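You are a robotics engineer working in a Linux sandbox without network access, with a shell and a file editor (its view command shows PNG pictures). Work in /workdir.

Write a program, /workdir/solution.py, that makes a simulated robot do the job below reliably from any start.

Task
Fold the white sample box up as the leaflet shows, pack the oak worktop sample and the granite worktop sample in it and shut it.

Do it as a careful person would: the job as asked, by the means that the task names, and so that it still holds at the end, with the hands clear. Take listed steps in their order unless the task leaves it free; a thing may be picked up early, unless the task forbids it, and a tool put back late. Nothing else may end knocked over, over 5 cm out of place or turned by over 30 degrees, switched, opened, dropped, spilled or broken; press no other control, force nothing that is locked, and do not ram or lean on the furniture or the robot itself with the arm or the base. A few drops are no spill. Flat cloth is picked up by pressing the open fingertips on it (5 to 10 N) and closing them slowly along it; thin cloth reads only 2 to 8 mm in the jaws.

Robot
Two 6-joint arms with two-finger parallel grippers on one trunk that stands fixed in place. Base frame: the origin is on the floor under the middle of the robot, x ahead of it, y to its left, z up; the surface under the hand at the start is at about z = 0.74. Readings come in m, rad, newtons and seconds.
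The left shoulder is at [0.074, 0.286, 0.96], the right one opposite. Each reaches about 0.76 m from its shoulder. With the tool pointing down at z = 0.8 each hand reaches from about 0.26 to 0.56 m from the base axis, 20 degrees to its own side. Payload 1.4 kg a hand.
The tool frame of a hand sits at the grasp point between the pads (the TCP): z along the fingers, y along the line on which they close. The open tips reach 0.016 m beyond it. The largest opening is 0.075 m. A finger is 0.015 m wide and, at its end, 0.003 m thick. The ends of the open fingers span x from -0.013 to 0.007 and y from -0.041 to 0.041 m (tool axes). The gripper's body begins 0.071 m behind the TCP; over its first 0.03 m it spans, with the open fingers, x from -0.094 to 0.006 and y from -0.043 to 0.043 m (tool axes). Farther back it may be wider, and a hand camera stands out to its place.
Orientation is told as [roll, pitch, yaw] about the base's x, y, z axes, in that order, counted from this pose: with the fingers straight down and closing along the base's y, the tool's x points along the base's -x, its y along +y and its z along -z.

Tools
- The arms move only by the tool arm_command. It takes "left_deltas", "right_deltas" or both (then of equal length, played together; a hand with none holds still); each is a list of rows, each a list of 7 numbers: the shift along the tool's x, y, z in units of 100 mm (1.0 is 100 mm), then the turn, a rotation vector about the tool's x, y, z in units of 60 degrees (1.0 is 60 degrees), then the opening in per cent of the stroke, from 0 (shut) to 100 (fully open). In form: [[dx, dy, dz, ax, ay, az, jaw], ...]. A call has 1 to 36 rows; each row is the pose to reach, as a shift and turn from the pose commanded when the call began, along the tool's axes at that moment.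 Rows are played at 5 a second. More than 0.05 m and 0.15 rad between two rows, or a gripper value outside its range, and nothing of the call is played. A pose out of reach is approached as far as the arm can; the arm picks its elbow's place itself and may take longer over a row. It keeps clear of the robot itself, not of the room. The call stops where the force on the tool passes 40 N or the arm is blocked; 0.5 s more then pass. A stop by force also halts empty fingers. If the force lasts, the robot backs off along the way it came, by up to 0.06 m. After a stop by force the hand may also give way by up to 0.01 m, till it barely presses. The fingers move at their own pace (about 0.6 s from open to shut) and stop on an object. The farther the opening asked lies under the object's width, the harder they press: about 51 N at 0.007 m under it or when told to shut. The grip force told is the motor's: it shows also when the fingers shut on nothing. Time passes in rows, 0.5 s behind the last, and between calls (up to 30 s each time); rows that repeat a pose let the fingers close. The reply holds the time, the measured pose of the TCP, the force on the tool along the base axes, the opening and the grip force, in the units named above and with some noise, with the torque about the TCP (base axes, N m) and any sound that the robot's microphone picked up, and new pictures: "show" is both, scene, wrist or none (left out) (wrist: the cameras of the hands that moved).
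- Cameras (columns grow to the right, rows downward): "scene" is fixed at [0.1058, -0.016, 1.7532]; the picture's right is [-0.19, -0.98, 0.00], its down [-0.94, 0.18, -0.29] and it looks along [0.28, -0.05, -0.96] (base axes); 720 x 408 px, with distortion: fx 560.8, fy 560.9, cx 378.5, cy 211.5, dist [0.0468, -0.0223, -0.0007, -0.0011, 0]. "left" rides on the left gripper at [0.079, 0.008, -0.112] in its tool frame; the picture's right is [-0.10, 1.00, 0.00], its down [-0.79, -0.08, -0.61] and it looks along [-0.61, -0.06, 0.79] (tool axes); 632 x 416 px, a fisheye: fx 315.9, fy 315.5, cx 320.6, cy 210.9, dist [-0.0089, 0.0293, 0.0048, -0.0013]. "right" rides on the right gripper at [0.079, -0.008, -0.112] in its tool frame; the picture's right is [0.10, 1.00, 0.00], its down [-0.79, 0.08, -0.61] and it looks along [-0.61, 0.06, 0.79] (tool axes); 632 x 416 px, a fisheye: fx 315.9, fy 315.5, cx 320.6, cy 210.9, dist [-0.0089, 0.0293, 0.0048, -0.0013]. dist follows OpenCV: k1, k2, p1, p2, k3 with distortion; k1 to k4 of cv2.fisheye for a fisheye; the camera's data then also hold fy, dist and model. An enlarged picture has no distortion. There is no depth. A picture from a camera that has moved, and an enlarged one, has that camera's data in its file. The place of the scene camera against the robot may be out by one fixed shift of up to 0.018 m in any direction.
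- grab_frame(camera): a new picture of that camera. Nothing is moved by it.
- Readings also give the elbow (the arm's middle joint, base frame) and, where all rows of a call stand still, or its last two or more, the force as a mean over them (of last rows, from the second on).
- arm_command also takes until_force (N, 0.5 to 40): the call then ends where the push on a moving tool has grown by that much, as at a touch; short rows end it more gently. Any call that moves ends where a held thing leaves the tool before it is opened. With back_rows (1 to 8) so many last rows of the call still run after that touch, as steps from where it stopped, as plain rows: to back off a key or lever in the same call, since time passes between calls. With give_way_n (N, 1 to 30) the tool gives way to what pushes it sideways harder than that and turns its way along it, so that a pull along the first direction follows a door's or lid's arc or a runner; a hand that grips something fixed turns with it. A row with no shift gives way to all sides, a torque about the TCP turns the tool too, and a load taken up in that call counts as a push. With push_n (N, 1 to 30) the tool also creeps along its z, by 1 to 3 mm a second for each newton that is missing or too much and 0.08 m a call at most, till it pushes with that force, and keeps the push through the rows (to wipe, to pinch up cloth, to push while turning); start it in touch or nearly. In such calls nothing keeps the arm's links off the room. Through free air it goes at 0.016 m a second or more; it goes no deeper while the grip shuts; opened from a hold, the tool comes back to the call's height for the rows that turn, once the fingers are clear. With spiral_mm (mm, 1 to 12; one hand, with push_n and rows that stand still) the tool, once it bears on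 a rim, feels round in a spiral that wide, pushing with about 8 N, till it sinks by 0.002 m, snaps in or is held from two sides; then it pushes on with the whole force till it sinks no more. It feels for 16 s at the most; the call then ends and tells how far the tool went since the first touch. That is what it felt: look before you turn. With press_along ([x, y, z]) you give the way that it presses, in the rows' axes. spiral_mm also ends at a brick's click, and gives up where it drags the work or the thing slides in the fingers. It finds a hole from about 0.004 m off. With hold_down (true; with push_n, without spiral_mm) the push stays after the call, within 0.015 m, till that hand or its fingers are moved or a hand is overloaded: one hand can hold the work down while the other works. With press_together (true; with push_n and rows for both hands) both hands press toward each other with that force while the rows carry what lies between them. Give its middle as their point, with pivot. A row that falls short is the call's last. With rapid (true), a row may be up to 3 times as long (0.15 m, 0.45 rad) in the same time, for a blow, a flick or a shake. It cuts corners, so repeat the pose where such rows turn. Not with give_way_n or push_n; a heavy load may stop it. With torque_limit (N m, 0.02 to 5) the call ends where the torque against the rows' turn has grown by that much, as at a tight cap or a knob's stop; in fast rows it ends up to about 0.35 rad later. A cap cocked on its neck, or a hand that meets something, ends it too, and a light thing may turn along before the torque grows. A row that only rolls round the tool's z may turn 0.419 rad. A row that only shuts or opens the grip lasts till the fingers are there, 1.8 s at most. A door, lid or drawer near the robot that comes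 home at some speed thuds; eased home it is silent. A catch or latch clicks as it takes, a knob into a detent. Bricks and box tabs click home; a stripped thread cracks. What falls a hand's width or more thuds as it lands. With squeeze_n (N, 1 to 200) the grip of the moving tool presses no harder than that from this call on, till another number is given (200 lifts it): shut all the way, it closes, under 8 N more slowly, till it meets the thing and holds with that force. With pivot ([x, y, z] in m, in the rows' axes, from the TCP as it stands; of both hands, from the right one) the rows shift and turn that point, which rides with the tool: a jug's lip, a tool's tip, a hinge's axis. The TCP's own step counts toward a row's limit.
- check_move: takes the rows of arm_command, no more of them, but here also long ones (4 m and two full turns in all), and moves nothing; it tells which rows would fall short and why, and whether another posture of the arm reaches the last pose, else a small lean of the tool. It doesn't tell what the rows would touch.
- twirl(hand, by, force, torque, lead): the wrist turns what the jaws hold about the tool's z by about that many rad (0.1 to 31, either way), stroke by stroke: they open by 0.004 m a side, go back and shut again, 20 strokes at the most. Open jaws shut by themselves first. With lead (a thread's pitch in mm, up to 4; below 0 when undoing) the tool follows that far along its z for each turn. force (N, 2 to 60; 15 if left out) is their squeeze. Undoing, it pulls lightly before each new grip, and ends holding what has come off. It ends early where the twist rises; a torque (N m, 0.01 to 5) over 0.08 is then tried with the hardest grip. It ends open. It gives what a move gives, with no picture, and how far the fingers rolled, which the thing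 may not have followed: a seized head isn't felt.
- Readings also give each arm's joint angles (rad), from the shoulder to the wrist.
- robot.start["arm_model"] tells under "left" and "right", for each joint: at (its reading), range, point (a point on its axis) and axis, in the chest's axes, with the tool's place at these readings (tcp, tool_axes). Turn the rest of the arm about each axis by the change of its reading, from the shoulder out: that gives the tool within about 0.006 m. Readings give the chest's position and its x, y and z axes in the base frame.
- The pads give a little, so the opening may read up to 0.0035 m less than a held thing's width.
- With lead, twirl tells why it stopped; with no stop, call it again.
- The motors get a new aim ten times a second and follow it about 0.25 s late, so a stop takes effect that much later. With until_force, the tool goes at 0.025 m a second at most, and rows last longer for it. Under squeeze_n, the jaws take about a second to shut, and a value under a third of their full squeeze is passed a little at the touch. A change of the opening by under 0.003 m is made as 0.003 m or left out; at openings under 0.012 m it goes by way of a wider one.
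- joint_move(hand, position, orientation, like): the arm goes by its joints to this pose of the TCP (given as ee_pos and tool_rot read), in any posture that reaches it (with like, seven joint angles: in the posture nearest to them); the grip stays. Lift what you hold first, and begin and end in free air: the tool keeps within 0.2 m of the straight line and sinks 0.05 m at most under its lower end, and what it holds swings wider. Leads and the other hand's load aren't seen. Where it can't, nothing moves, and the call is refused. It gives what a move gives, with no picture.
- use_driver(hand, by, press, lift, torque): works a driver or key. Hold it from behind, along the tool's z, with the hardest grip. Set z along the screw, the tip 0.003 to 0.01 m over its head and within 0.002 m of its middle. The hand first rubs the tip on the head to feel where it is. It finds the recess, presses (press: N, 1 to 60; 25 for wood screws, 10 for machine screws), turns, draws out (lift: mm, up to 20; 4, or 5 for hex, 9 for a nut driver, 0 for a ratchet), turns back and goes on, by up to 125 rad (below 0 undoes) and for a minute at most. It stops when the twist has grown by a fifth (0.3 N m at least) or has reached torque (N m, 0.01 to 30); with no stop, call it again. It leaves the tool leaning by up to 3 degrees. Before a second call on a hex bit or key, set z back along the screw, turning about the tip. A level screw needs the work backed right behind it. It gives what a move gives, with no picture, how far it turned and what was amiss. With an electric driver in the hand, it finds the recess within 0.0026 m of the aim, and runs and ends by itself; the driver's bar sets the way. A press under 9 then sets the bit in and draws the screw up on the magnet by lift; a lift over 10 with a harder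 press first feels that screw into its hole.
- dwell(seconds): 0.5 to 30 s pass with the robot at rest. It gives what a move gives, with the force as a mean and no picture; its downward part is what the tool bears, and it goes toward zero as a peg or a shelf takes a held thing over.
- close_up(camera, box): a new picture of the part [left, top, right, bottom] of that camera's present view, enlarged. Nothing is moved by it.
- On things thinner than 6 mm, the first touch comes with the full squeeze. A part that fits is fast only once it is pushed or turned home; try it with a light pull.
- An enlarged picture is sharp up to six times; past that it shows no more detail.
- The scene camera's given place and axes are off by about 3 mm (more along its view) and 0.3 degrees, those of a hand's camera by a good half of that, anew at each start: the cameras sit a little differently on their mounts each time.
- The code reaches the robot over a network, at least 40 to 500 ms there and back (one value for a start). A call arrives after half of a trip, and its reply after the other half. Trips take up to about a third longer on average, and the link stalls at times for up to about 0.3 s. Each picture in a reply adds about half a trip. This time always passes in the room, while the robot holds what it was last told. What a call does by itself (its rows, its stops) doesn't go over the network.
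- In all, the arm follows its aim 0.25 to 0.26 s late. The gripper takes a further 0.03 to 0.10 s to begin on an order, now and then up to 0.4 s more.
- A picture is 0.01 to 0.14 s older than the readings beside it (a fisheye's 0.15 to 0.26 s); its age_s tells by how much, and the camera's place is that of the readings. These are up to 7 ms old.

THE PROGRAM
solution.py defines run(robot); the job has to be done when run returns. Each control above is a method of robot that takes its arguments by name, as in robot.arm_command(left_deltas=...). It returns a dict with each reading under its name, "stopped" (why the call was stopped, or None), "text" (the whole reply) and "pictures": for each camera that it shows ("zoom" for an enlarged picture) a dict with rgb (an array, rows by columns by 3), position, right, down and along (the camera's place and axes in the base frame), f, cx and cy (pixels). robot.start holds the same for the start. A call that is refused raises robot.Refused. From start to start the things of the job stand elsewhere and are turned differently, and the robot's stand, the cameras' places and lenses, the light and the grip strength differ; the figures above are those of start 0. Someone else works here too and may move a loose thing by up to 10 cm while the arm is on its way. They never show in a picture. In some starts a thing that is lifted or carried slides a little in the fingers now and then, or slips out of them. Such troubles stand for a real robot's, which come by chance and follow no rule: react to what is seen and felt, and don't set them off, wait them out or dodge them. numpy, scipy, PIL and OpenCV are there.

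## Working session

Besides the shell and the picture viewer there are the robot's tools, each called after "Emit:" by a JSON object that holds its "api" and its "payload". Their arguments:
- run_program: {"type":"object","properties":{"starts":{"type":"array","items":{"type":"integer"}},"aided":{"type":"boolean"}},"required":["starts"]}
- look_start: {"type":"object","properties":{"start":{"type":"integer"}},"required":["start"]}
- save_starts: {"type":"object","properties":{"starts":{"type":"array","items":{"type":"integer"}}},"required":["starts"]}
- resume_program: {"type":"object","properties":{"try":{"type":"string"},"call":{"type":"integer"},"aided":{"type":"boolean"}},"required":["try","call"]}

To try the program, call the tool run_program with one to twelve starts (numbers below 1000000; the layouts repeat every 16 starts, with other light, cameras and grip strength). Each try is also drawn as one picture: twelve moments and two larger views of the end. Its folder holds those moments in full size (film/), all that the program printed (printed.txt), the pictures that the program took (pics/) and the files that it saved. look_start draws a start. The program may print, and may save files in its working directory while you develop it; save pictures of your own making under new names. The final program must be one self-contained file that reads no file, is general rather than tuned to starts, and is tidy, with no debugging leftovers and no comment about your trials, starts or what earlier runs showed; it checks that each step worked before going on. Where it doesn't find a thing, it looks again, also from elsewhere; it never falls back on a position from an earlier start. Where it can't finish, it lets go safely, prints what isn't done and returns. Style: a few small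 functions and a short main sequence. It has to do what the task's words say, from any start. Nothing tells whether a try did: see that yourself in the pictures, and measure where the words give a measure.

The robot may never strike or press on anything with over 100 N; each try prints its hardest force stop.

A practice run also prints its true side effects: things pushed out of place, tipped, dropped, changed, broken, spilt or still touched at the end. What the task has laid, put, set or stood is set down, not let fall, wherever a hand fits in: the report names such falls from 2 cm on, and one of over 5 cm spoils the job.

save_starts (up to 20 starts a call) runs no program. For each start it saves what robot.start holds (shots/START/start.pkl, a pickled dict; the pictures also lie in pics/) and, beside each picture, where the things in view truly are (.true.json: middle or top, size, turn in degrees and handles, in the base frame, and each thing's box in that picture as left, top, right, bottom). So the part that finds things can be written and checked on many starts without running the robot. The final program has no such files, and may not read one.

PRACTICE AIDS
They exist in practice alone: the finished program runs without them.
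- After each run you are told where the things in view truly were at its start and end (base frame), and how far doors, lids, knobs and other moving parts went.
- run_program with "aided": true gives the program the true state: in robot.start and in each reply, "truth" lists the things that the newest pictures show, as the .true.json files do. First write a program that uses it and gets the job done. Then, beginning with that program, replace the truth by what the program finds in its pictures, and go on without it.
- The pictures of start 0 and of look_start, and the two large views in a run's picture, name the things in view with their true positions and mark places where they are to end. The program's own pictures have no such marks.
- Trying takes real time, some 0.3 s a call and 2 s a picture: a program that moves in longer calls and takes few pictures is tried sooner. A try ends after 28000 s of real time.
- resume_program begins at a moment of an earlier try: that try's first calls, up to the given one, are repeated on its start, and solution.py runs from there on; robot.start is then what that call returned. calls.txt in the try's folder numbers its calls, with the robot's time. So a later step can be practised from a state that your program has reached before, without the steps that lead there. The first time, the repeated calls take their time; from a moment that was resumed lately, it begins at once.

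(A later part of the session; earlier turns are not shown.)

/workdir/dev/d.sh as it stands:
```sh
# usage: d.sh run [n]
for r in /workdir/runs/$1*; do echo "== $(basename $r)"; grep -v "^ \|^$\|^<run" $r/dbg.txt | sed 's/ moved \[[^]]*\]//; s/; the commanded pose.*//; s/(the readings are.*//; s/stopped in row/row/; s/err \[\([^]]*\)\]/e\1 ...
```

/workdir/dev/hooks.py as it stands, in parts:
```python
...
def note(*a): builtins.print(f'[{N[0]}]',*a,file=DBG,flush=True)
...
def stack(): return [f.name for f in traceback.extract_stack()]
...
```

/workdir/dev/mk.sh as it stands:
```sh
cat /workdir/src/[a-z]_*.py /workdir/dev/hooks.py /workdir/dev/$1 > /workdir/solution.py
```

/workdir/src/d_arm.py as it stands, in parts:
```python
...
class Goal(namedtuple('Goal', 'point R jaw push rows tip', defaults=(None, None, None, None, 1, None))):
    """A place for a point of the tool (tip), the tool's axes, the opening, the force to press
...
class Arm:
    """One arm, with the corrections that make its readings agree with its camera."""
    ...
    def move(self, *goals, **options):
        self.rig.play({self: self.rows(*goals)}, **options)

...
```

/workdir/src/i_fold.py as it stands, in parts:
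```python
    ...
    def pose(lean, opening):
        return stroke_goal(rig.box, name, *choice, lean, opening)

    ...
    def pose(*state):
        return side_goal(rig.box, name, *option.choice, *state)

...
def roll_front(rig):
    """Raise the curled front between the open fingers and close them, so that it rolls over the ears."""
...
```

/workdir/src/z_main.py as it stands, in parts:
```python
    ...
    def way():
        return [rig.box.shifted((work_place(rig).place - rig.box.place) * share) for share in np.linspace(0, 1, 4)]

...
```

```bash
cd /workdir; sh dev/d.sh 097 42
```

```text
== 097_start12
[52] granite none [0.293, -0.443, 0.75]
[55] oak none [0.372, 0.215, 0.75]
[55] granite [ 288. -444. 84.] e-5. -1. 0
[58] oak [352. 216. 171.] e-20. 1. 2
[63] STOP row 15 (right hand): the force on the tool passed its limit at 40 N (the readin ['move', 'play', 'play']
[63] !! fold the near side up: row 15 (right hand): the force on the tool passed its limit at 40 N 
[68] swing
[70] see ns=5/6 e-15.5 1.6 1.3 0.95 0.89
[78] see ns=21/22 e-15.2 1.3 1.3 0.96 0.88
[85] see ns=34/36 e-15.5 1.8 1.3 0.97 0.88
[92] see ns=49/51 e-15.2 1.5 1.4 0.92 0.91
[105] see ns=74/76 nfe=-1/-1 nbe=-2/-1 e-14.7 4.2 1.6 0.82 0.99
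[107] oak [352. 220. 168.] e-20. 5. -1
[113] oak [424. 440. 90.] e-19. 4. -1
[124] see e-13.4 1.8 1.2 0.91
[138] see ns=83/84 nfe=-8/-8 nbe=-8/-8 e-14.8 4.8 1.5 0.95 0.97
[152] see ns=86/88 nfe=-14/-14 nbe=-15/-15 e-14.8 4.6 1.4 0.96 0.97
[160] see fs=3/3 e-14.5 3.1 0.9 1.00 0.98
[168] see fs=7/8 e-15.4 3.3 1.4 1.00 0.98
[175] see fs=21/24 e-15.5 3.6 1.6 1.00 0.98
[182] see fs=30/35* e-14.8 3.5 1.8 1.00 0.98
[190] see e-16.6 0.9 1.3 0.95 0.96
[198] see fs=52/50 e-15.1 4.1 1.3 1.00 0.98
[212] see fs=83/82 ffe=-6/-6 fbe=-6/-6 e-14. 4.1 1.4 1.00 0.98
[226] see fs=87/87 ffe=-12/-12 fbe=-12/-12 e-14.9 3.4 1.4 0.99 0.98
[242] see nfe=88/88 e-16.4 3.6 1.0 0.96 0.98
[257] see ffe=85/85 e-16.2 3.2 1.1 0.95 0.97
[261] align take r [0. 0. 0.] [ 3.9 0.9 -0.3 -0.1 0. -0.2] e-14.1 1.4 0.9
[276] see front=43/45 top=46/44 inner=1/1 e-15.5 3.4 1.7 0.91 0.99
[282] align roll_front l [-2.1 -3.8 0. ] [ 0. -0.1 -1.2 0.1 -0.2 -0. ] e-18.1 -0.4 1.8
[285] STOP row 6 (left hand): the held thing left the tool
[294] see front=55/52 top=88/54* inner=23/60* e-15.5 2.5 1.1 0.95 0.94
[300] swing
[305] STOP row 7 (left hand): the held thing left the tool
[313] see front=50/52 top=52/26* inner=66/70* e-15.9 2.4 2.0 0.91 0.72
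[321] STOP row 9 (left hand): the held thing left the tool
[324] STOP row 8 (left hand): the held thing left the tool
[332] see front=47/52* top=56/26* inner=43/70* e-16.8 3.4 0.9 0.96 0.96
[349] see front=52/52 top=28/26 inner=68/70 e-16. 3.6 0.9 0.96 0.96
[349] !! END could not roll the front wall over
[349] ld_box
[349] real 621
== 097_start3
[188] see fs=87/86 ffe=-11/-11 fbe=-11/-11 e-4.1 -1.8 -0.2 0.99 0.89
[204] see nfe=88/88 e-5.8 -0.5 0.3 0.95 0.87
[219] see ffe=85/85 e-6.3 -0.1 0.1 0.94 0.81
[223] align take l [0. 0. 0.] [ 1.6 -3.5 0.5 -0. 0. 0.1] e-5. -0.6 0.5
[238] see front=45/45 top=44/45 inner=1/1 e-4.4 -2.3 -0.3 0.89 0.77
[244] align roll_front r [-3.9 1.4 -0.1] [-0.1 0.3 -0.5 0. -0.5 0.1] e-8.3 -1. -0.2
[255] see front=88/90 top=58/78* inner=97/101* ffe=83/90* e-4. -1.2 -0.2 0.93 0.71
[259] ['heard: click, click']
[265] see top=90/80* inner=90/98* ffe=84/90* e-4.9 -0.3 -0.3 0.92 0.70
[280] see top=90/81* inner=90/98* nbe=87/88 ffe=83/90* e-5.5 -0.6 -0.3 0.91 0.89
[286] align take l [3.9 1.2 0. ] [ 0. 0.4 -0.6 -0.2 -0.3 -0. ] e-4.4 -1.1 -0.2
[295] see top=90/81* inner=90/98* ffe=81/90* fbe=84/84 e-6.5 0.3 0.0 0.87 0.85
[303] see top=90/81* inner=90/98* nw=8/12 ffe=81/90* e-5.7 -0.3 0.0 0.89 0.85
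[310] see top=90/81* inner=90/98* nw=31/33 ffe=81/90* e-5.9 0. -0.3 0.89 0.86
[317] see top=90/81* inner=90/98* nw=57/59 ffe=81/90* e-5. -0. -0.2 0.90 0.84
[325] see top=90/81* inner=90/98* nw=83/86 ffe=81/90* e-5.2 0. -0.3 0.87 0.86
[333] see top=90/81* inner=90/98* nw=90/92 ffe=81/90* e-5.5 0.1 -0.2 0.89 0.84
[341] see top=90/81* inner=90/98* ffe=82/90* fw=-3/1* e-3.7 -1.7 -0.5 0.88 0.90
[349] see top=90/81* inner=90/98* ffe=82/90* fw=-2/3* e-3.8 -1.5 0.1 0.89 0.88
[356] see top=90/81* inner=91/98* ffe=82/90* fw=-2/3* e-5.7 1.5 -0.3 0.89 0.83
[364] see front=85/90* top=90/81* inner=91/98* ffe=83/90* fw=3/7 e-3.8 -1. -0.1 0.88 0.88
[372] see front=85/90* top=90/81* inner=91/98* ffe=82/90* fw=23/27* e-3.3 -1.2 -0.4 0.88 0.86
[379] see front=84/90* top=90/81* inner=91/98* ffe=83/90* fw=50/48 e-3. -1.3 -0.2 0.88 0.88
[387] see top=90/81* inner=91/98* ffe=81/90* fw=89/88 e-4.9 0.2 -0.5 0.87 0.86
[395] see top=90/81* inner=91/98* flap=23/24 ffe=81/90* e-5.7 0.2 -0.3 0.90 0.86
[402] see top=90/81* inner=91/98* flap=39/45* ffe=81/90* e-5.6 -0.8 -0.3 0.89 0.85
[409] see top=90/81* inner=91/98* flap=53/56 ffe=80/90* e-5.7 0.3 -0.3 0.89 0.85
[415] align take l [0. 0. 0.] [0. 0. 0. 0. 0. 0.] e-8.8 -2.7 0.0
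[415] !! lift the lid: the box is not as it was; looking again
[425] see top=90/81* inner=91/98* back=-2/0 lid=2/-0 ffe=80/90* e-4.5 -0.5 -0.3 0.89 0.83
[431] align take l [0. 0. 0.] [0. 0. 0. 0. 0. 0.] e-7.9 -2.3 0.2
[431] !! lift the lid: the box is not as it was; looking again
[441] see top=90/81* inner=91/98* back=-2/0 lid=2/-0 ffe=81/90* e-4.3 0.6 -0.1 0.89 0.83
[447] align take l [0. 0. 0.] [0. 0. 0. 0. 0. 0.] e-7.6 -1.5 0.4
[447] !! lift the lid: the box is not as it was; looking again
[457] see top=90/81* inner=91/98* back=-2/0 lid=2/-0 ffe=81/90* e-3.9 -0.1 0.0 0.89 0.82
[463] align take l [0. 0. 0.] [0. 0. 0. 0. 0. 0.] e-7.4 -1.3 0.4
[463] !! lift the lid: the box is not as it was; looking again
[473] see top=90/81* inner=91/98* back=-2/0 lid=2/-0 ffe=81/90* e-4.1 0.7 0.1 0.89 0.82
[473] !! END could not lift the lid
[473] ~~~~^^^^^
[473] real 845
== 097_start8
[42] survey e1.9 1.6 -0.0 0.2600000000000002 (np.float64(0.5880000000000005), np.float64(-0.23599999999999915), np.float64(0.208000000000000
[44] oak [516. 364. 153.] e-2. 9. -1
[44] granite none [0.533, -0.407, 0.75]
[47] granite [ 540. -408. 36.] e 7. -1. 0
[56] see ns=19/20 e1.7 2.1 -0.1 0.94 0.97
[64] see ns=33/34 e2.4 1.4 -0.1 0.92 0.97
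[72] see ns=49/50 e1.3 2.2 -0.1 0.94 0.98
[85] see ns=80/83 nfe=3/-9* nbe=-9/-9 e4.5 0.8 0.2 0.82 0.83
[95] see e 3.7 -0.4 -0.3 0.85
[108] see ns=85/87 nfe=6/-14* nbe=-13/-15 e4.6 1. -0.3 0.83 0.86
[116] see fs=7/7 e2.6 2.1 -0.1 0.99 0.81
[123] see fs=21/22 e2.7 2.1 0.4 1.00 0.82
[130] see fs=34/36 e3.6 2.4 -0.2 1.00 0.85
[137] see fs=53/52 e3.3 1.3 -0.3 0.99 0.84
[151] see fs=83/82 ffe=-6/-6 fbe=-7/-6 e4.5 1.5 -0.4 1.00 0.86
[165] see fs=88/86 ffe=-11/-12 fbe=-12/-12 e4. 1.7 -0.4 0.99 0.87
[181] see nfe=87/88 e2.9 2.4 0.2 0.92 0.83
[196] see ffe=91/85* e2.5 2.7 -0.0 0.94 0.79
[200] align take l [0. 0. 0.] [ 2.6 -4.8 -0. 0.1 0.1 0.3] e 3.4 -0.2 0.3
[215] see front=41/45 top=51/43* inner=4/1 e3.5 1.7 -0.5 0.85 0.75
[224] STOP row 5 (right hand): the held thing left the tool
[233] see front=52/52 top=94/53* inner=5/61* e2.9 1.7 -0.5 0.88 0.77
[241] STOP row 2 (right hand): the held thing left the tool
[244] STOP row 7 (right hand): the held thing left the tool
[252] see front=48/52 top=49/29* inner=53/69* e2.5 1.9 -0.1 0.91 0.74
[260] STOP row 9 (right hand): the held thing left the tool
[262] STOP row 5 (right hand): the held thing left the tool
[264] STOP row 7 (right hand): the held thing left the tool
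[272] see front=51/52 top=30/29 inner=70/69 e2.7 1.3 -0.2 0.89 0.77
[281] STOP row 6 (right hand): the held thing left the tool
[290] see front=51/52 top=108/29* inner=-1/71* e2.5 1.3 -0.3 0.90 0.79
[290] !! END could not roll the front wall over
[290] ld_box
[290] real 537
```

```bash
cd /workdir; cat > dev/h2.py <<'E'
FROM=('097_start8',215);WATCH=('roll_front',)
_move=Arm.move
def split(self,*goals,**o):
    if 'roll_front' not in stack()[-2] or len(goals)>5: return _move(self,*goals,**o)
    for g in goals: _move(self,g,**o)
Arm.move=split
def main(rig):
    roll_front(rig)
E
sh dev/mk.sh h2.py; cat > dev/w.sh <<'E'
grep -v "align\|hold\|lift_off\|plan" /workdir/runs/$1*/dbg.txt | sed 's/err \[[^]]*\] [-0-9.]*//; s/; the commanded pose.*//' | tr -s ' ' | awk '/peek/{sub(/^\[[0-9]*\] peek/,"");printf "%s",$0;next}{printf "\n%s",$0}' | cut -c1-200 | head -${2:-60}; echo
E
```

```text
(no output)
```

Emit:
{"api": "resume_program", "payload": {"try": "097_start8", "call": 215, "aided": true}}

```text
start 8: the program ran to its end; ended at 659 s after 22 calls; force stops 0; side effects: none; picture: runs/098_start8/film.png
truly, at the start (base frame, m): white sample box middle [0.435, -0.031, 0.741], turned 4.0 degrees; oak worktop sample middle [0.518, 0.355, 0.75], turned 154.0 degrees; white sample box inside top [0.435, -0.03, 0.743], turned 4.0 degrees; granite worktop sample middle [0.533, -0.407, 0.75], turned 36.0 degrees; white sample box left lid wing middle [0.321, 0.162, 0.741], turned to 0.0 degrees (shut 90.0, open 0.0); white sample box left front ear middle [0.331, -0.141, 0.741], turned to -0.0 degrees (shut 90.0, open 0.0); white sample box lid middle [0.421, 0.165, 0.741], turned to 0.0 degrees (shut 90.0, open 0.0); white sample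 box lid flap middle [0.415, 0.257, 0.741], turned to 0.0 degrees (shut 90.0, open 0.0); white sample box inner wall middle [0.446, -0.188, 0.741], turned to 0.0 degrees (shut 90.0, open 0.0); white sample box wall top middle [0.444, -0.16, 0.741], turned to -0.0 degrees (shut 90.0, open 0.0); white sample box left back ear middle [0.317, 0.061, 0.741], turned to 0.0 degrees (shut 90.0, open 0.0); white sample box back wall middle [0.428, 0.07, 0.741], turned to -0.0 degrees (shut 90.0, open 0.0); white sample box front wall middle [0.442, -0.132, 0.741], turned to -0.0 degrees (shut 90.0, open 0.0); white sample box left side middle [0.324, -0.039, 0.741], turned to 0.0 degrees (shut 90.0, open 0.0); white sample box right lid wing middle [0.521, 0.176, 0.741], turned to 0.0 degrees (shut 90.0, open 0.0); white sample box right back ear middle [0.539, 0.077, 0.741], turned to 0.0 degrees (shut 90.0, open 0.0)
truly, at the end (base frame, m): white sample box middle [0.386, -0.035, 0.742], turned 1.0 degrees; oak worktop sample middle [0.518, 0.355, 0.75], turned 154.0 degrees; white sample box inside top [0.386, -0.033, 0.743], turned 1.0 degrees; granite worktop sample middle [0.533, -0.407, 0.75], turned 36.0 degrees; white sample box inner wall middle [0.388, -0.116, 0.792], turned to 59.9 degrees (shut 90.0, open 0.0); white sample box wall top middle [0.389, -0.14, 0.784], turned to 56.1 degrees (shut 90.0, open 0.0); white sample box front wall middle [0.389, -0.126, 0.761], turned to 52.1 degrees (shut 90.0, open 0.0); white sample box lid middle [0.381, 0.162, 0.741], turned to 0.0 degrees (shut 90.0, open 0.0); white sample box left front ear middle [0.33, -0.111, 0.767], turned to 87.6 degrees (shut 90.0, open 0.0); white sample box right front ear middle [0.447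, -0.109, 0.768], turned to 85.3 degrees (shut 90.0, open 0.0); white sample box lid flap middle [0.379, 0.254, 0.742], turned to 0.1 degrees (shut 90.0, open 0.0); white sample box left side middle [0.299, -0.037, 0.766], turned to 87.7 degrees (shut 90.0, open 0.0); white sample box left lid wing middle [0.281, 0.163, 0.742], turned to 0.1 degrees (shut 90.0, open 0.0); white sample box right lid wing middle [0.482, 0.168, 0.742], turned to 0.2 degrees (shut 90.0, open 0.0); white sample box right side middle [0.474, -0.033, 0.766], turned to 86.8 degrees (shut 90.0, open 0.0); white sample box back wall middle [0.384, 0.067, 0.742], turned to -0.0 degrees (shut 90.0, open 0.0)
truly, parts that move: white sample box left lid wing turns from 90 (shut) to 0 (open) degrees: 0 at the start, 0 to 0.1 on the way, 0.1 at the end; white sample box left front ear turns from 90 (shut) to 0 (open) degrees: -0 at the start, -32.5 to 160.2 on the way, 87.6 at the end; white sample box lid turns from 90 (shut) to 0 (open) degrees: 0 at the start, -0.1 to 1.2 on the way, 0 at the end; white sample box lid flap turns from 90 (shut) to 0 (open) degrees: 0 at the start, 0 to 0.1 on the way, 0.1 at the end; white sample box inner wall turns from 90 (shut) to 0 (open) degrees: 0 at the start, 0 to 110.2 on the way, 59.9 at the end; white sample box wall top turns from 90 (shut) to 0 (open) degrees: -0 at the start, -0 to 98.3 on the way, 56.1 at the end; white sample box left back ear turns from 90 (shut) to 0 (open) degrees: 0 at the start, -32.8 to 0.1 on the way, -14.4 at the end; white sample box back wall turns from 90 (shut) to 0 (open) degrees: -0 at the start, -0.5 to 2.5 on the way, -0 at the end
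```

```bash
cd /workdir; sh dev/w.sh 098
```

```text
[219] split l [ -2.5 218.9 1.3] aim [ -0. 215. 3.] F [ 0.9 -0.1 14.6] o 0.0 
[223] split r [ -3.1 -83.4 20.4] aim [ -0. -82.7 23.6] F [ 0.3 -1.1 4.5] o 47.2 top=75.5 front=89.7 inner=6.2 nfe=92.6 ffe=96.1
[225] STOP stopped in row 10 (right hand): the held thing left the tool
[226] split r [ -4. -77.4 22.6] aim [ -0. -78. 24.4] F [-4.5 -6.4 6.8] o 31.1 top=98.2 inner=35.3 ffe=91.9 ns=90.6 fs=90.6
[228] split r [ -4.5 -79. 22.9] aim [ -0. -78. 24.4] F [-2.4 -6. 7. ] o 24.2 inner=57.5
[230] split r [ -4. -76.1 23. ] aim [ -0. -78. 24.4] F [ 3.1 -1.8 3.6] o 16.2 top=78.9 inner=86.2
[232] split r [ -3.3 -76.7 23.3] aim [ -0. -78. 24.4] F [ 3.6 -0.3 3.8] o 8.5 top=69.9 inner=110.2 nfe=89.7 ffe=89.7
[234] split r [ -5.2 -70. 98.3] aim [ -6.1 -72.5 99.3] F [-1. -0.6 -2. ] o 51.8 inner=59.9 top=56.1 front=52.1 nfe=87.6 ffe=85.3 ns=87.7 fs=86.8
[236] split l [ -2.2 217. 87.2] aim [ -1.5 216.7 88. ] F [-1.1 0.1 -3.1] o 0.0 
[237] real 26
```

```bash
cd /workdir; cat > dev/h2.py <<'E'
FROM=('098_start8',233);WATCH=('main',)
def main(rig):
    a=rig.front_arm;g=a.aim;B=rig.box
    for j in (9,10,11,12,13,14,16,18,22):
        a.move(Goal(jaw=j,push=B.way(0,2,-5),rows=3,tip=g.tip*[1,0,1]+np.sign(g.tip)*[0,j/2e3,0]))
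E
sh dev/mk.sh h2.py
```

```text
(no output)
```

Emit:
{"api": "resume_program", "payload": {"try": "098_start8", "call": 233, "aided": true}}

```text
start 8: the program ran to its end; ended at 669 s after 18 calls; force stops 0; side effects: sample box lid is still touched; picture: runs/099_start8/film.png
truly, at the start (base frame, m): white sample box middle [0.435, -0.031, 0.741], turned 4.0 degrees; oak worktop sample middle [0.518, 0.355, 0.75], turned 154.0 degrees; white sample box inside top [0.435, -0.03, 0.743], turned 4.0 degrees; granite worktop sample middle [0.533, -0.407, 0.75], turned 36.0 degrees; white sample box left lid wing middle [0.321, 0.162, 0.741], turned to 0.0 degrees (shut 90.0, open 0.0); white sample box left front ear middle [0.331, -0.141, 0.741], turned to -0.0 degrees (shut 90.0, open 0.0); white sample box lid middle [0.421, 0.165, 0.741], turned to 0.0 degrees (shut 90.0, open 0.0); white sample box lid flap middle [0.415, 0.257, 0.741], turned to 0.0 degrees (shut 90.0, open 0.0); white sample box inner wall middle [0.446, -0.188, 0.741], turned to 0.0 degrees (shut 90.0, open 0.0); white sample box wall top middle [0.444, -0.16, 0.741], turned to -0.0 degrees (shut 90.0, open 0.0); white sample box left back ear middle [0.317, 0.061, 0.741], turned to 0.0 degrees (shut 90.0, open 0.0); white sample box back wall middle [0.428, 0.07, 0.741], turned to -0.0 degrees (shut 90.0, open 0.0); white sample box front wall middle [0.442, -0.132, 0.741], turned to -0.0 degrees (shut 90.0, open 0.0); white sample box left side middle [0.324, -0.039, 0.741], turned to 0.0 degrees (shut 90.0, open 0.0); white sample box right lid wing middle [0.521, 0.176, 0.741], turned to 0.0 degrees (shut 90.0, open 0.0); white sample box right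 back ear middle [0.539, 0.077, 0.741], turned to 0.0 degrees (shut 90.0, open 0.0)
truly, at the end (base frame, m): white sample box middle [0.386, -0.035, 0.742], turned 1.0 degrees; oak worktop sample middle [0.518, 0.355, 0.75], turned 154.0 degrees; white sample box inside top [0.386, -0.033, 0.743], turned 1.0 degrees; granite worktop sample middle [0.533, -0.407, 0.75], turned 36.0 degrees; white sample box lid middle [0.381, 0.162, 0.741], turned to 0.2 degrees (shut 90.0, open 0.0); white sample box inner wall middle [0.388, -0.116, 0.793], turned to 58.7 degrees (shut 90.0, open 0.0); white sample box wall top middle [0.389, -0.141, 0.784], turned to 53.1 degrees (shut 90.0, open 0.0); white sample box lid flap middle [0.379, 0.254, 0.741], turned to 0.1 degrees (shut 90.0, open 0.0); white sample box front wall middle [0.389, -0.127, 0.761], turned to 52.1 degrees (shut 90.0, open 0.0); white sample box right front ear middle [0.447, -0.109, 0.768], turned to 85.3 degrees (shut 90.0, open 0.0); white sample box left front ear middle [0.33, -0.111, 0.767], turned to 87.6 degrees (shut 90.0, open 0.0); white sample box left lid wing middle [0.281, 0.163, 0.742], turned to 0.1 degrees (shut 90.0, open 0.0); white sample box right lid wing middle [0.482, 0.168, 0.742], turned to 0.2 degrees (shut 90.0, open 0.0); white sample box back wall middle [0.384, 0.066, 0.742], turned to -0.2 degrees (shut 90.0, open 0.0); white sample box left side middle [0.299, -0.037, 0.766], turned to 87.7 degrees (shut 90.0, open 0.0); white sample box right side middle [0.474, -0.033, 0.766], turned to 86.8 degrees (shut 90.0, open 0.0)
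truly, parts that move: white sample box left lid wing turns from 90 (shut) to 0 (open) degrees: 0 at the start, 0 to 0.1 on the way, 0.1 at the end; white sample box left front ear turns from 90 (shut) to 0 (open) degrees: -0 at the start, -0 to 92.6 on the way, 87.6 at the end; white sample box lid turns from 90 (shut) to 0 (open) degrees: 0 at the start, 0 to 4.8 on the way, 0.2 at the end; white sample box lid flap turns from 90 (shut) to 0 (open) degrees: 0 at the start, 0 to 0.1 on the way, 0.1 at the end; white sample box inner wall turns from 90 (shut) to 0 (open) degrees: 0 at the start, 0 to 110.2 on the way, 58.7 at the end; white sample box wall top turns from 90 (shut) to 0 (open) degrees: -0 at the start, -0 to 98.3 on the way, 53.1 at the end; white sample box left back ear turns from 90 (shut) to 0 (open) degrees: 0 at the start, -14.4 to 0 on the way, -14.4 at the end; white sample box back wall turns from 90 (shut) to 0 (open) degrees: -0 at the start, -0.2 to 4.8 on the way, -0.2 at the end
```

```bash
cd /workdir; sh dev/w.sh 099
```

```text
[234] main r [ -3.3 -65.4 92. ] aim [ -6.1 -72.5 99.3] F [-2.3 -1. -0.3] o 10.6 top=50.1 lid=4.6 inner=98.8 front=86.8 nfe=89.4 ffe=89.4 back=4.8 ns=89.2 fs=89.1
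[236] main r [ -3.2 -65.5 92.2] aim [ -6.1 -72.5 99.3] F [1. 0.3 0.4] o 10.9 top=51.9 inner=95.6
[238] main r [ -3.3 -65.7 92.4] aim [ -6.1 -72.5 99.3] F [-1.4 -1.3 0.8] o 11.8 top=56.5 inner=87.0
[240] main r [ -0.7 -64.9 92.3] aim [ -6.1 -72.5 99.3] F [-0.9 0. -1.1] o 11.8 lid=0.2 inner=58.8 top=53.1 front=52.1 nfe=87.6 ffe=85.3 back=-0.2 ns=87.7 fs=86.8
[242] main r [ -2.3 -65.8 90.5] aim [ -6.1 -72.5 99.3] F [-0.9 -0.6 -0.2] o 11.8 
[244] main r [ -1.4 -65.6 90.2] aim [ -6.1 -72.5 99.3] F [-0.3 -0.6 -0.8] o 14.7 
[246] main r [ -1.4 -65.5 90.3] aim [ -6.1 -72.5 99.3] F [ 0.3 0.2 -0.8] o 14.7 
[248] main r [ -0.7 -65.3 91.7] aim [ -6.1 -72.5 99.3] F [-1.1 -1.4 -1.2] o 17.6 
[250] main r [ -0.6 -65.3 91.7] aim [ -6.1 -72.5 99.3] F [-1.3 -1. -0.7] o 20.7 
[251] real 13
```

```bash
cd /workdir; cat > dev/h2.py <<'E'
FROM=('098_start8',231);WATCH=('main',)
def main(rig):
    a=rig.front_arm;g=a.aim;B=rig.box
    def go(j,F,**o):
        a.move(Goal(jaw=j,push=B.way(0,2,-F),rows=3),Goal(push=B.way(0,2,-F),rows=4),pressing=True,**o);note('j',j,'F',F,o,rig.last[a.name+'_grasp_force'])
    go(0,4,squeeze_n=12);go(0,4,squeeze_n=20);go(0,4,squeeze_n=30);go(0,14,squeeze_n=30);go(0,22,squeeze_n=30);go(0,22,squeeze_n=12);go(12,10,squeeze_n=200);go(16,4);go(24,2)
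E
sh dev/mk.sh h2.py
```

```text
(no output)
```

Emit:
{"api": "resume_program", "payload": {"try": "098_start8", "call": 231, "aided": true}}

```text
start 8: the program ran to its end; ended at 674 s after 18 calls; force stops 0; side effects: sample box lid is still touched; picture: runs/100_start8/film.png
truly, at the start (base frame, m): white sample box middle [0.435, -0.031, 0.741], turned 4.0 degrees; oak worktop sample middle [0.518, 0.355, 0.75], turned 154.0 degrees; white sample box inside top [0.435, -0.03, 0.743], turned 4.0 degrees; granite worktop sample middle [0.533, -0.407, 0.75], turned 36.0 degrees; white sample box left lid wing middle [0.321, 0.162, 0.741], turned to 0.0 degrees (shut 90.0, open 0.0); white sample box left front ear middle [0.331, -0.141, 0.741], turned to -0.0 degrees (shut 90.0, open 0.0); white sample box lid middle [0.421, 0.165, 0.741], turned to 0.0 degrees (shut 90.0, open 0.0); white sample box lid flap middle [0.415, 0.257, 0.741], turned to 0.0 degrees (shut 90.0, open 0.0); white sample box inner wall middle [0.446, -0.188, 0.741], turned to 0.0 degrees (shut 90.0, open 0.0); white sample box wall top middle [0.444, -0.16, 0.741], turned to -0.0 degrees (shut 90.0, open 0.0); white sample box left back ear middle [0.317, 0.061, 0.741], turned to 0.0 degrees (shut 90.0, open 0.0); white sample box back wall middle [0.428, 0.07, 0.741], turned to -0.0 degrees (shut 90.0, open 0.0); white sample box front wall middle [0.442, -0.132, 0.741], turned to -0.0 degrees (shut 90.0, open 0.0); white sample box left side middle [0.324, -0.039, 0.741], turned to 0.0 degrees (shut 90.0, open 0.0); white sample box right lid wing middle [0.521, 0.176, 0.741], turned to 0.0 degrees (shut 90.0, open 0.0); white sample box right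 back ear middle [0.539, 0.077, 0.741], turned to 0.0 degrees (shut 90.0, open 0.0)
truly, at the end (base frame, m): white sample box middle [0.386, -0.035, 0.742], turned 1.0 degrees; oak worktop sample middle [0.518, 0.355, 0.75], turned 154.0 degrees; white sample box inside top [0.386, -0.033, 0.743], turned 1.0 degrees; granite worktop sample middle [0.533, -0.407, 0.75], turned 36.0 degrees; white sample box inner wall middle [0.388, -0.105, 0.769], turned to 108.0 degrees (shut 90.0, open 0.0); white sample box front wall middle [0.388, -0.112, 0.766], turned to 89.7 degrees (shut 90.0, open 0.0); white sample box wall top middle [0.388, -0.109, 0.792], turned to 69.8 degrees (shut 90.0, open 0.0); white sample box lid middle [0.381, 0.162, 0.741], turned to 0.2 degrees (shut 90.0, open 0.0); white sample box right front ear middle [0.446, -0.107, 0.767], turned to 89.6 degrees (shut 90.0, open 0.0); white sample box left front ear middle [0.33, -0.11, 0.767], turned to 89.6 degrees (shut 90.0, open 0.0); white sample box lid flap middle [0.379, 0.254, 0.741], turned to 0.1 degrees (shut 90.0, open 0.0); white sample box left lid wing middle [0.281, 0.163, 0.742], turned to 0.1 degrees (shut 90.0, open 0.0); white sample box right lid wing middle [0.482, 0.168, 0.742], turned to 0.2 degrees (shut 90.0, open 0.0); white sample box right side middle [0.473, -0.033, 0.766], turned to 88.4 degrees (shut 90.0, open 0.0); white sample box left side middle [0.299, -0.037, 0.766], turned to 88.4 degrees (shut 90.0, open 0.0); white sample box back wall middle [0.384, 0.066, 0.742], turned to -0.2 degrees (shut 90.0, open 0.0)
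truly, parts that move: white sample box left lid wing turns from 90 (shut) to 0 (open) degrees: 0 at the start, 0 to 0.1 on the way, 0.1 at the end; white sample box left front ear turns from 90 (shut) to 0 (open) degrees: -0 at the start, -0 to 92.6 on the way, 89.6 at the end; white sample box lid turns from 90 (shut) to 0 (open) degrees: 0 at the start, 0 to 0.3 on the way, 0.2 at the end; white sample box lid flap turns from 90 (shut) to 0 (open) degrees: 0 at the start, 0 to 0.1 on the way, 0.1 at the end; white sample box inner wall turns from 90 (shut) to 0 (open) degrees: 0 at the start, 0 to 108.6 on the way, 108 at the end; white sample box wall top turns from 90 (shut) to 0 (open) degrees: -0 at the start, -0 to 98.3 on the way, 69.8 at the end; white sample box left back ear turns from 90 (shut) to 0 (open) degrees: 0 at the start, -14.4 to 0 on the way, -14.4 at the end; white sample box back wall turns from 90 (shut) to 0 (open) degrees: -0 at the start, -0.4 to 0.3 on the way, -0.2 at the end
```

```bash
cd /workdir; sh dev/w.sh 100
```

```text
[232] go r [ -3.5 -75.1 22.9] aim [ -0. -78. 24.4] F [2.1 0.4 3.1] o 15.8 top=79.8 inner=86.8 front=89.2 nfe=89.6 ffe=89.5 ns=88.7 fs=88.6
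[233] j 0 F 4 {'squeeze_n': 12} 8.0
[234] go r [ -3.3 -74.9 23.4] aim [ -0. -78. 24.4] F [-1. -2.2 1.7] o 14.7 top=77.0 inner=90.8
[235] j 0 F 4 {'squeeze_n': 20} 16.2
[236] go r [ -3.3 -74.9 23.6] aim [ -0. -78. 24.4] F [-0.8 -2.4 2.7] o 13.4 top=72.8 inner=96.8
[237] j 0 F 4 {'squeeze_n': 30} 25.7
[238] go r [ -3.5 -76.2 21.7] aim [ -0. -78. 24.4] F [-2.8 -3.1 12.3] o 12.0 top=70.5 inner=101.7
[239] j 0 F 14 {'squeeze_n': 30} 26.9
[240] go r [ -3.6 -76.9 21.2] aim [ -0. -78. 24.4] F [-3.2 -4.3 18.5] o 11.2 top=69.2 inner=104.8
[241] j 0 F 22 {'squeeze_n': 30} 25.9
[242] go r [ -3.6 -77. 21.1] aim [ -0. -78. 24.4] F [-3.2 -3.8 18. ] o 11.2 
[243] j 0 F 22 {'squeeze_n': 12} 11.9
[244] go r [ 0.4 -76.3 15.2] aim [ -0. -78. 24.4] F [ 0.1 -1.8 2.4] o 11.8 inner=108.5
[245] j 12 F 10 {'squeeze_n': 200} 0.8
[246] go r [ 1.2 -74.5 15.6] aim [ -0. -78. 24.4] F [-0.6 -1.2 -1.8] o 14.8 
[247] j 16 F 4 {} 0.7
[248] go r [ 4.2 -73.1 19.2] aim [ -0. -78. 24.4] F [-0. -1.5 -2.2] o 23.9 
[249] j 24 F 2 {} 0.0
[249] real 20
```

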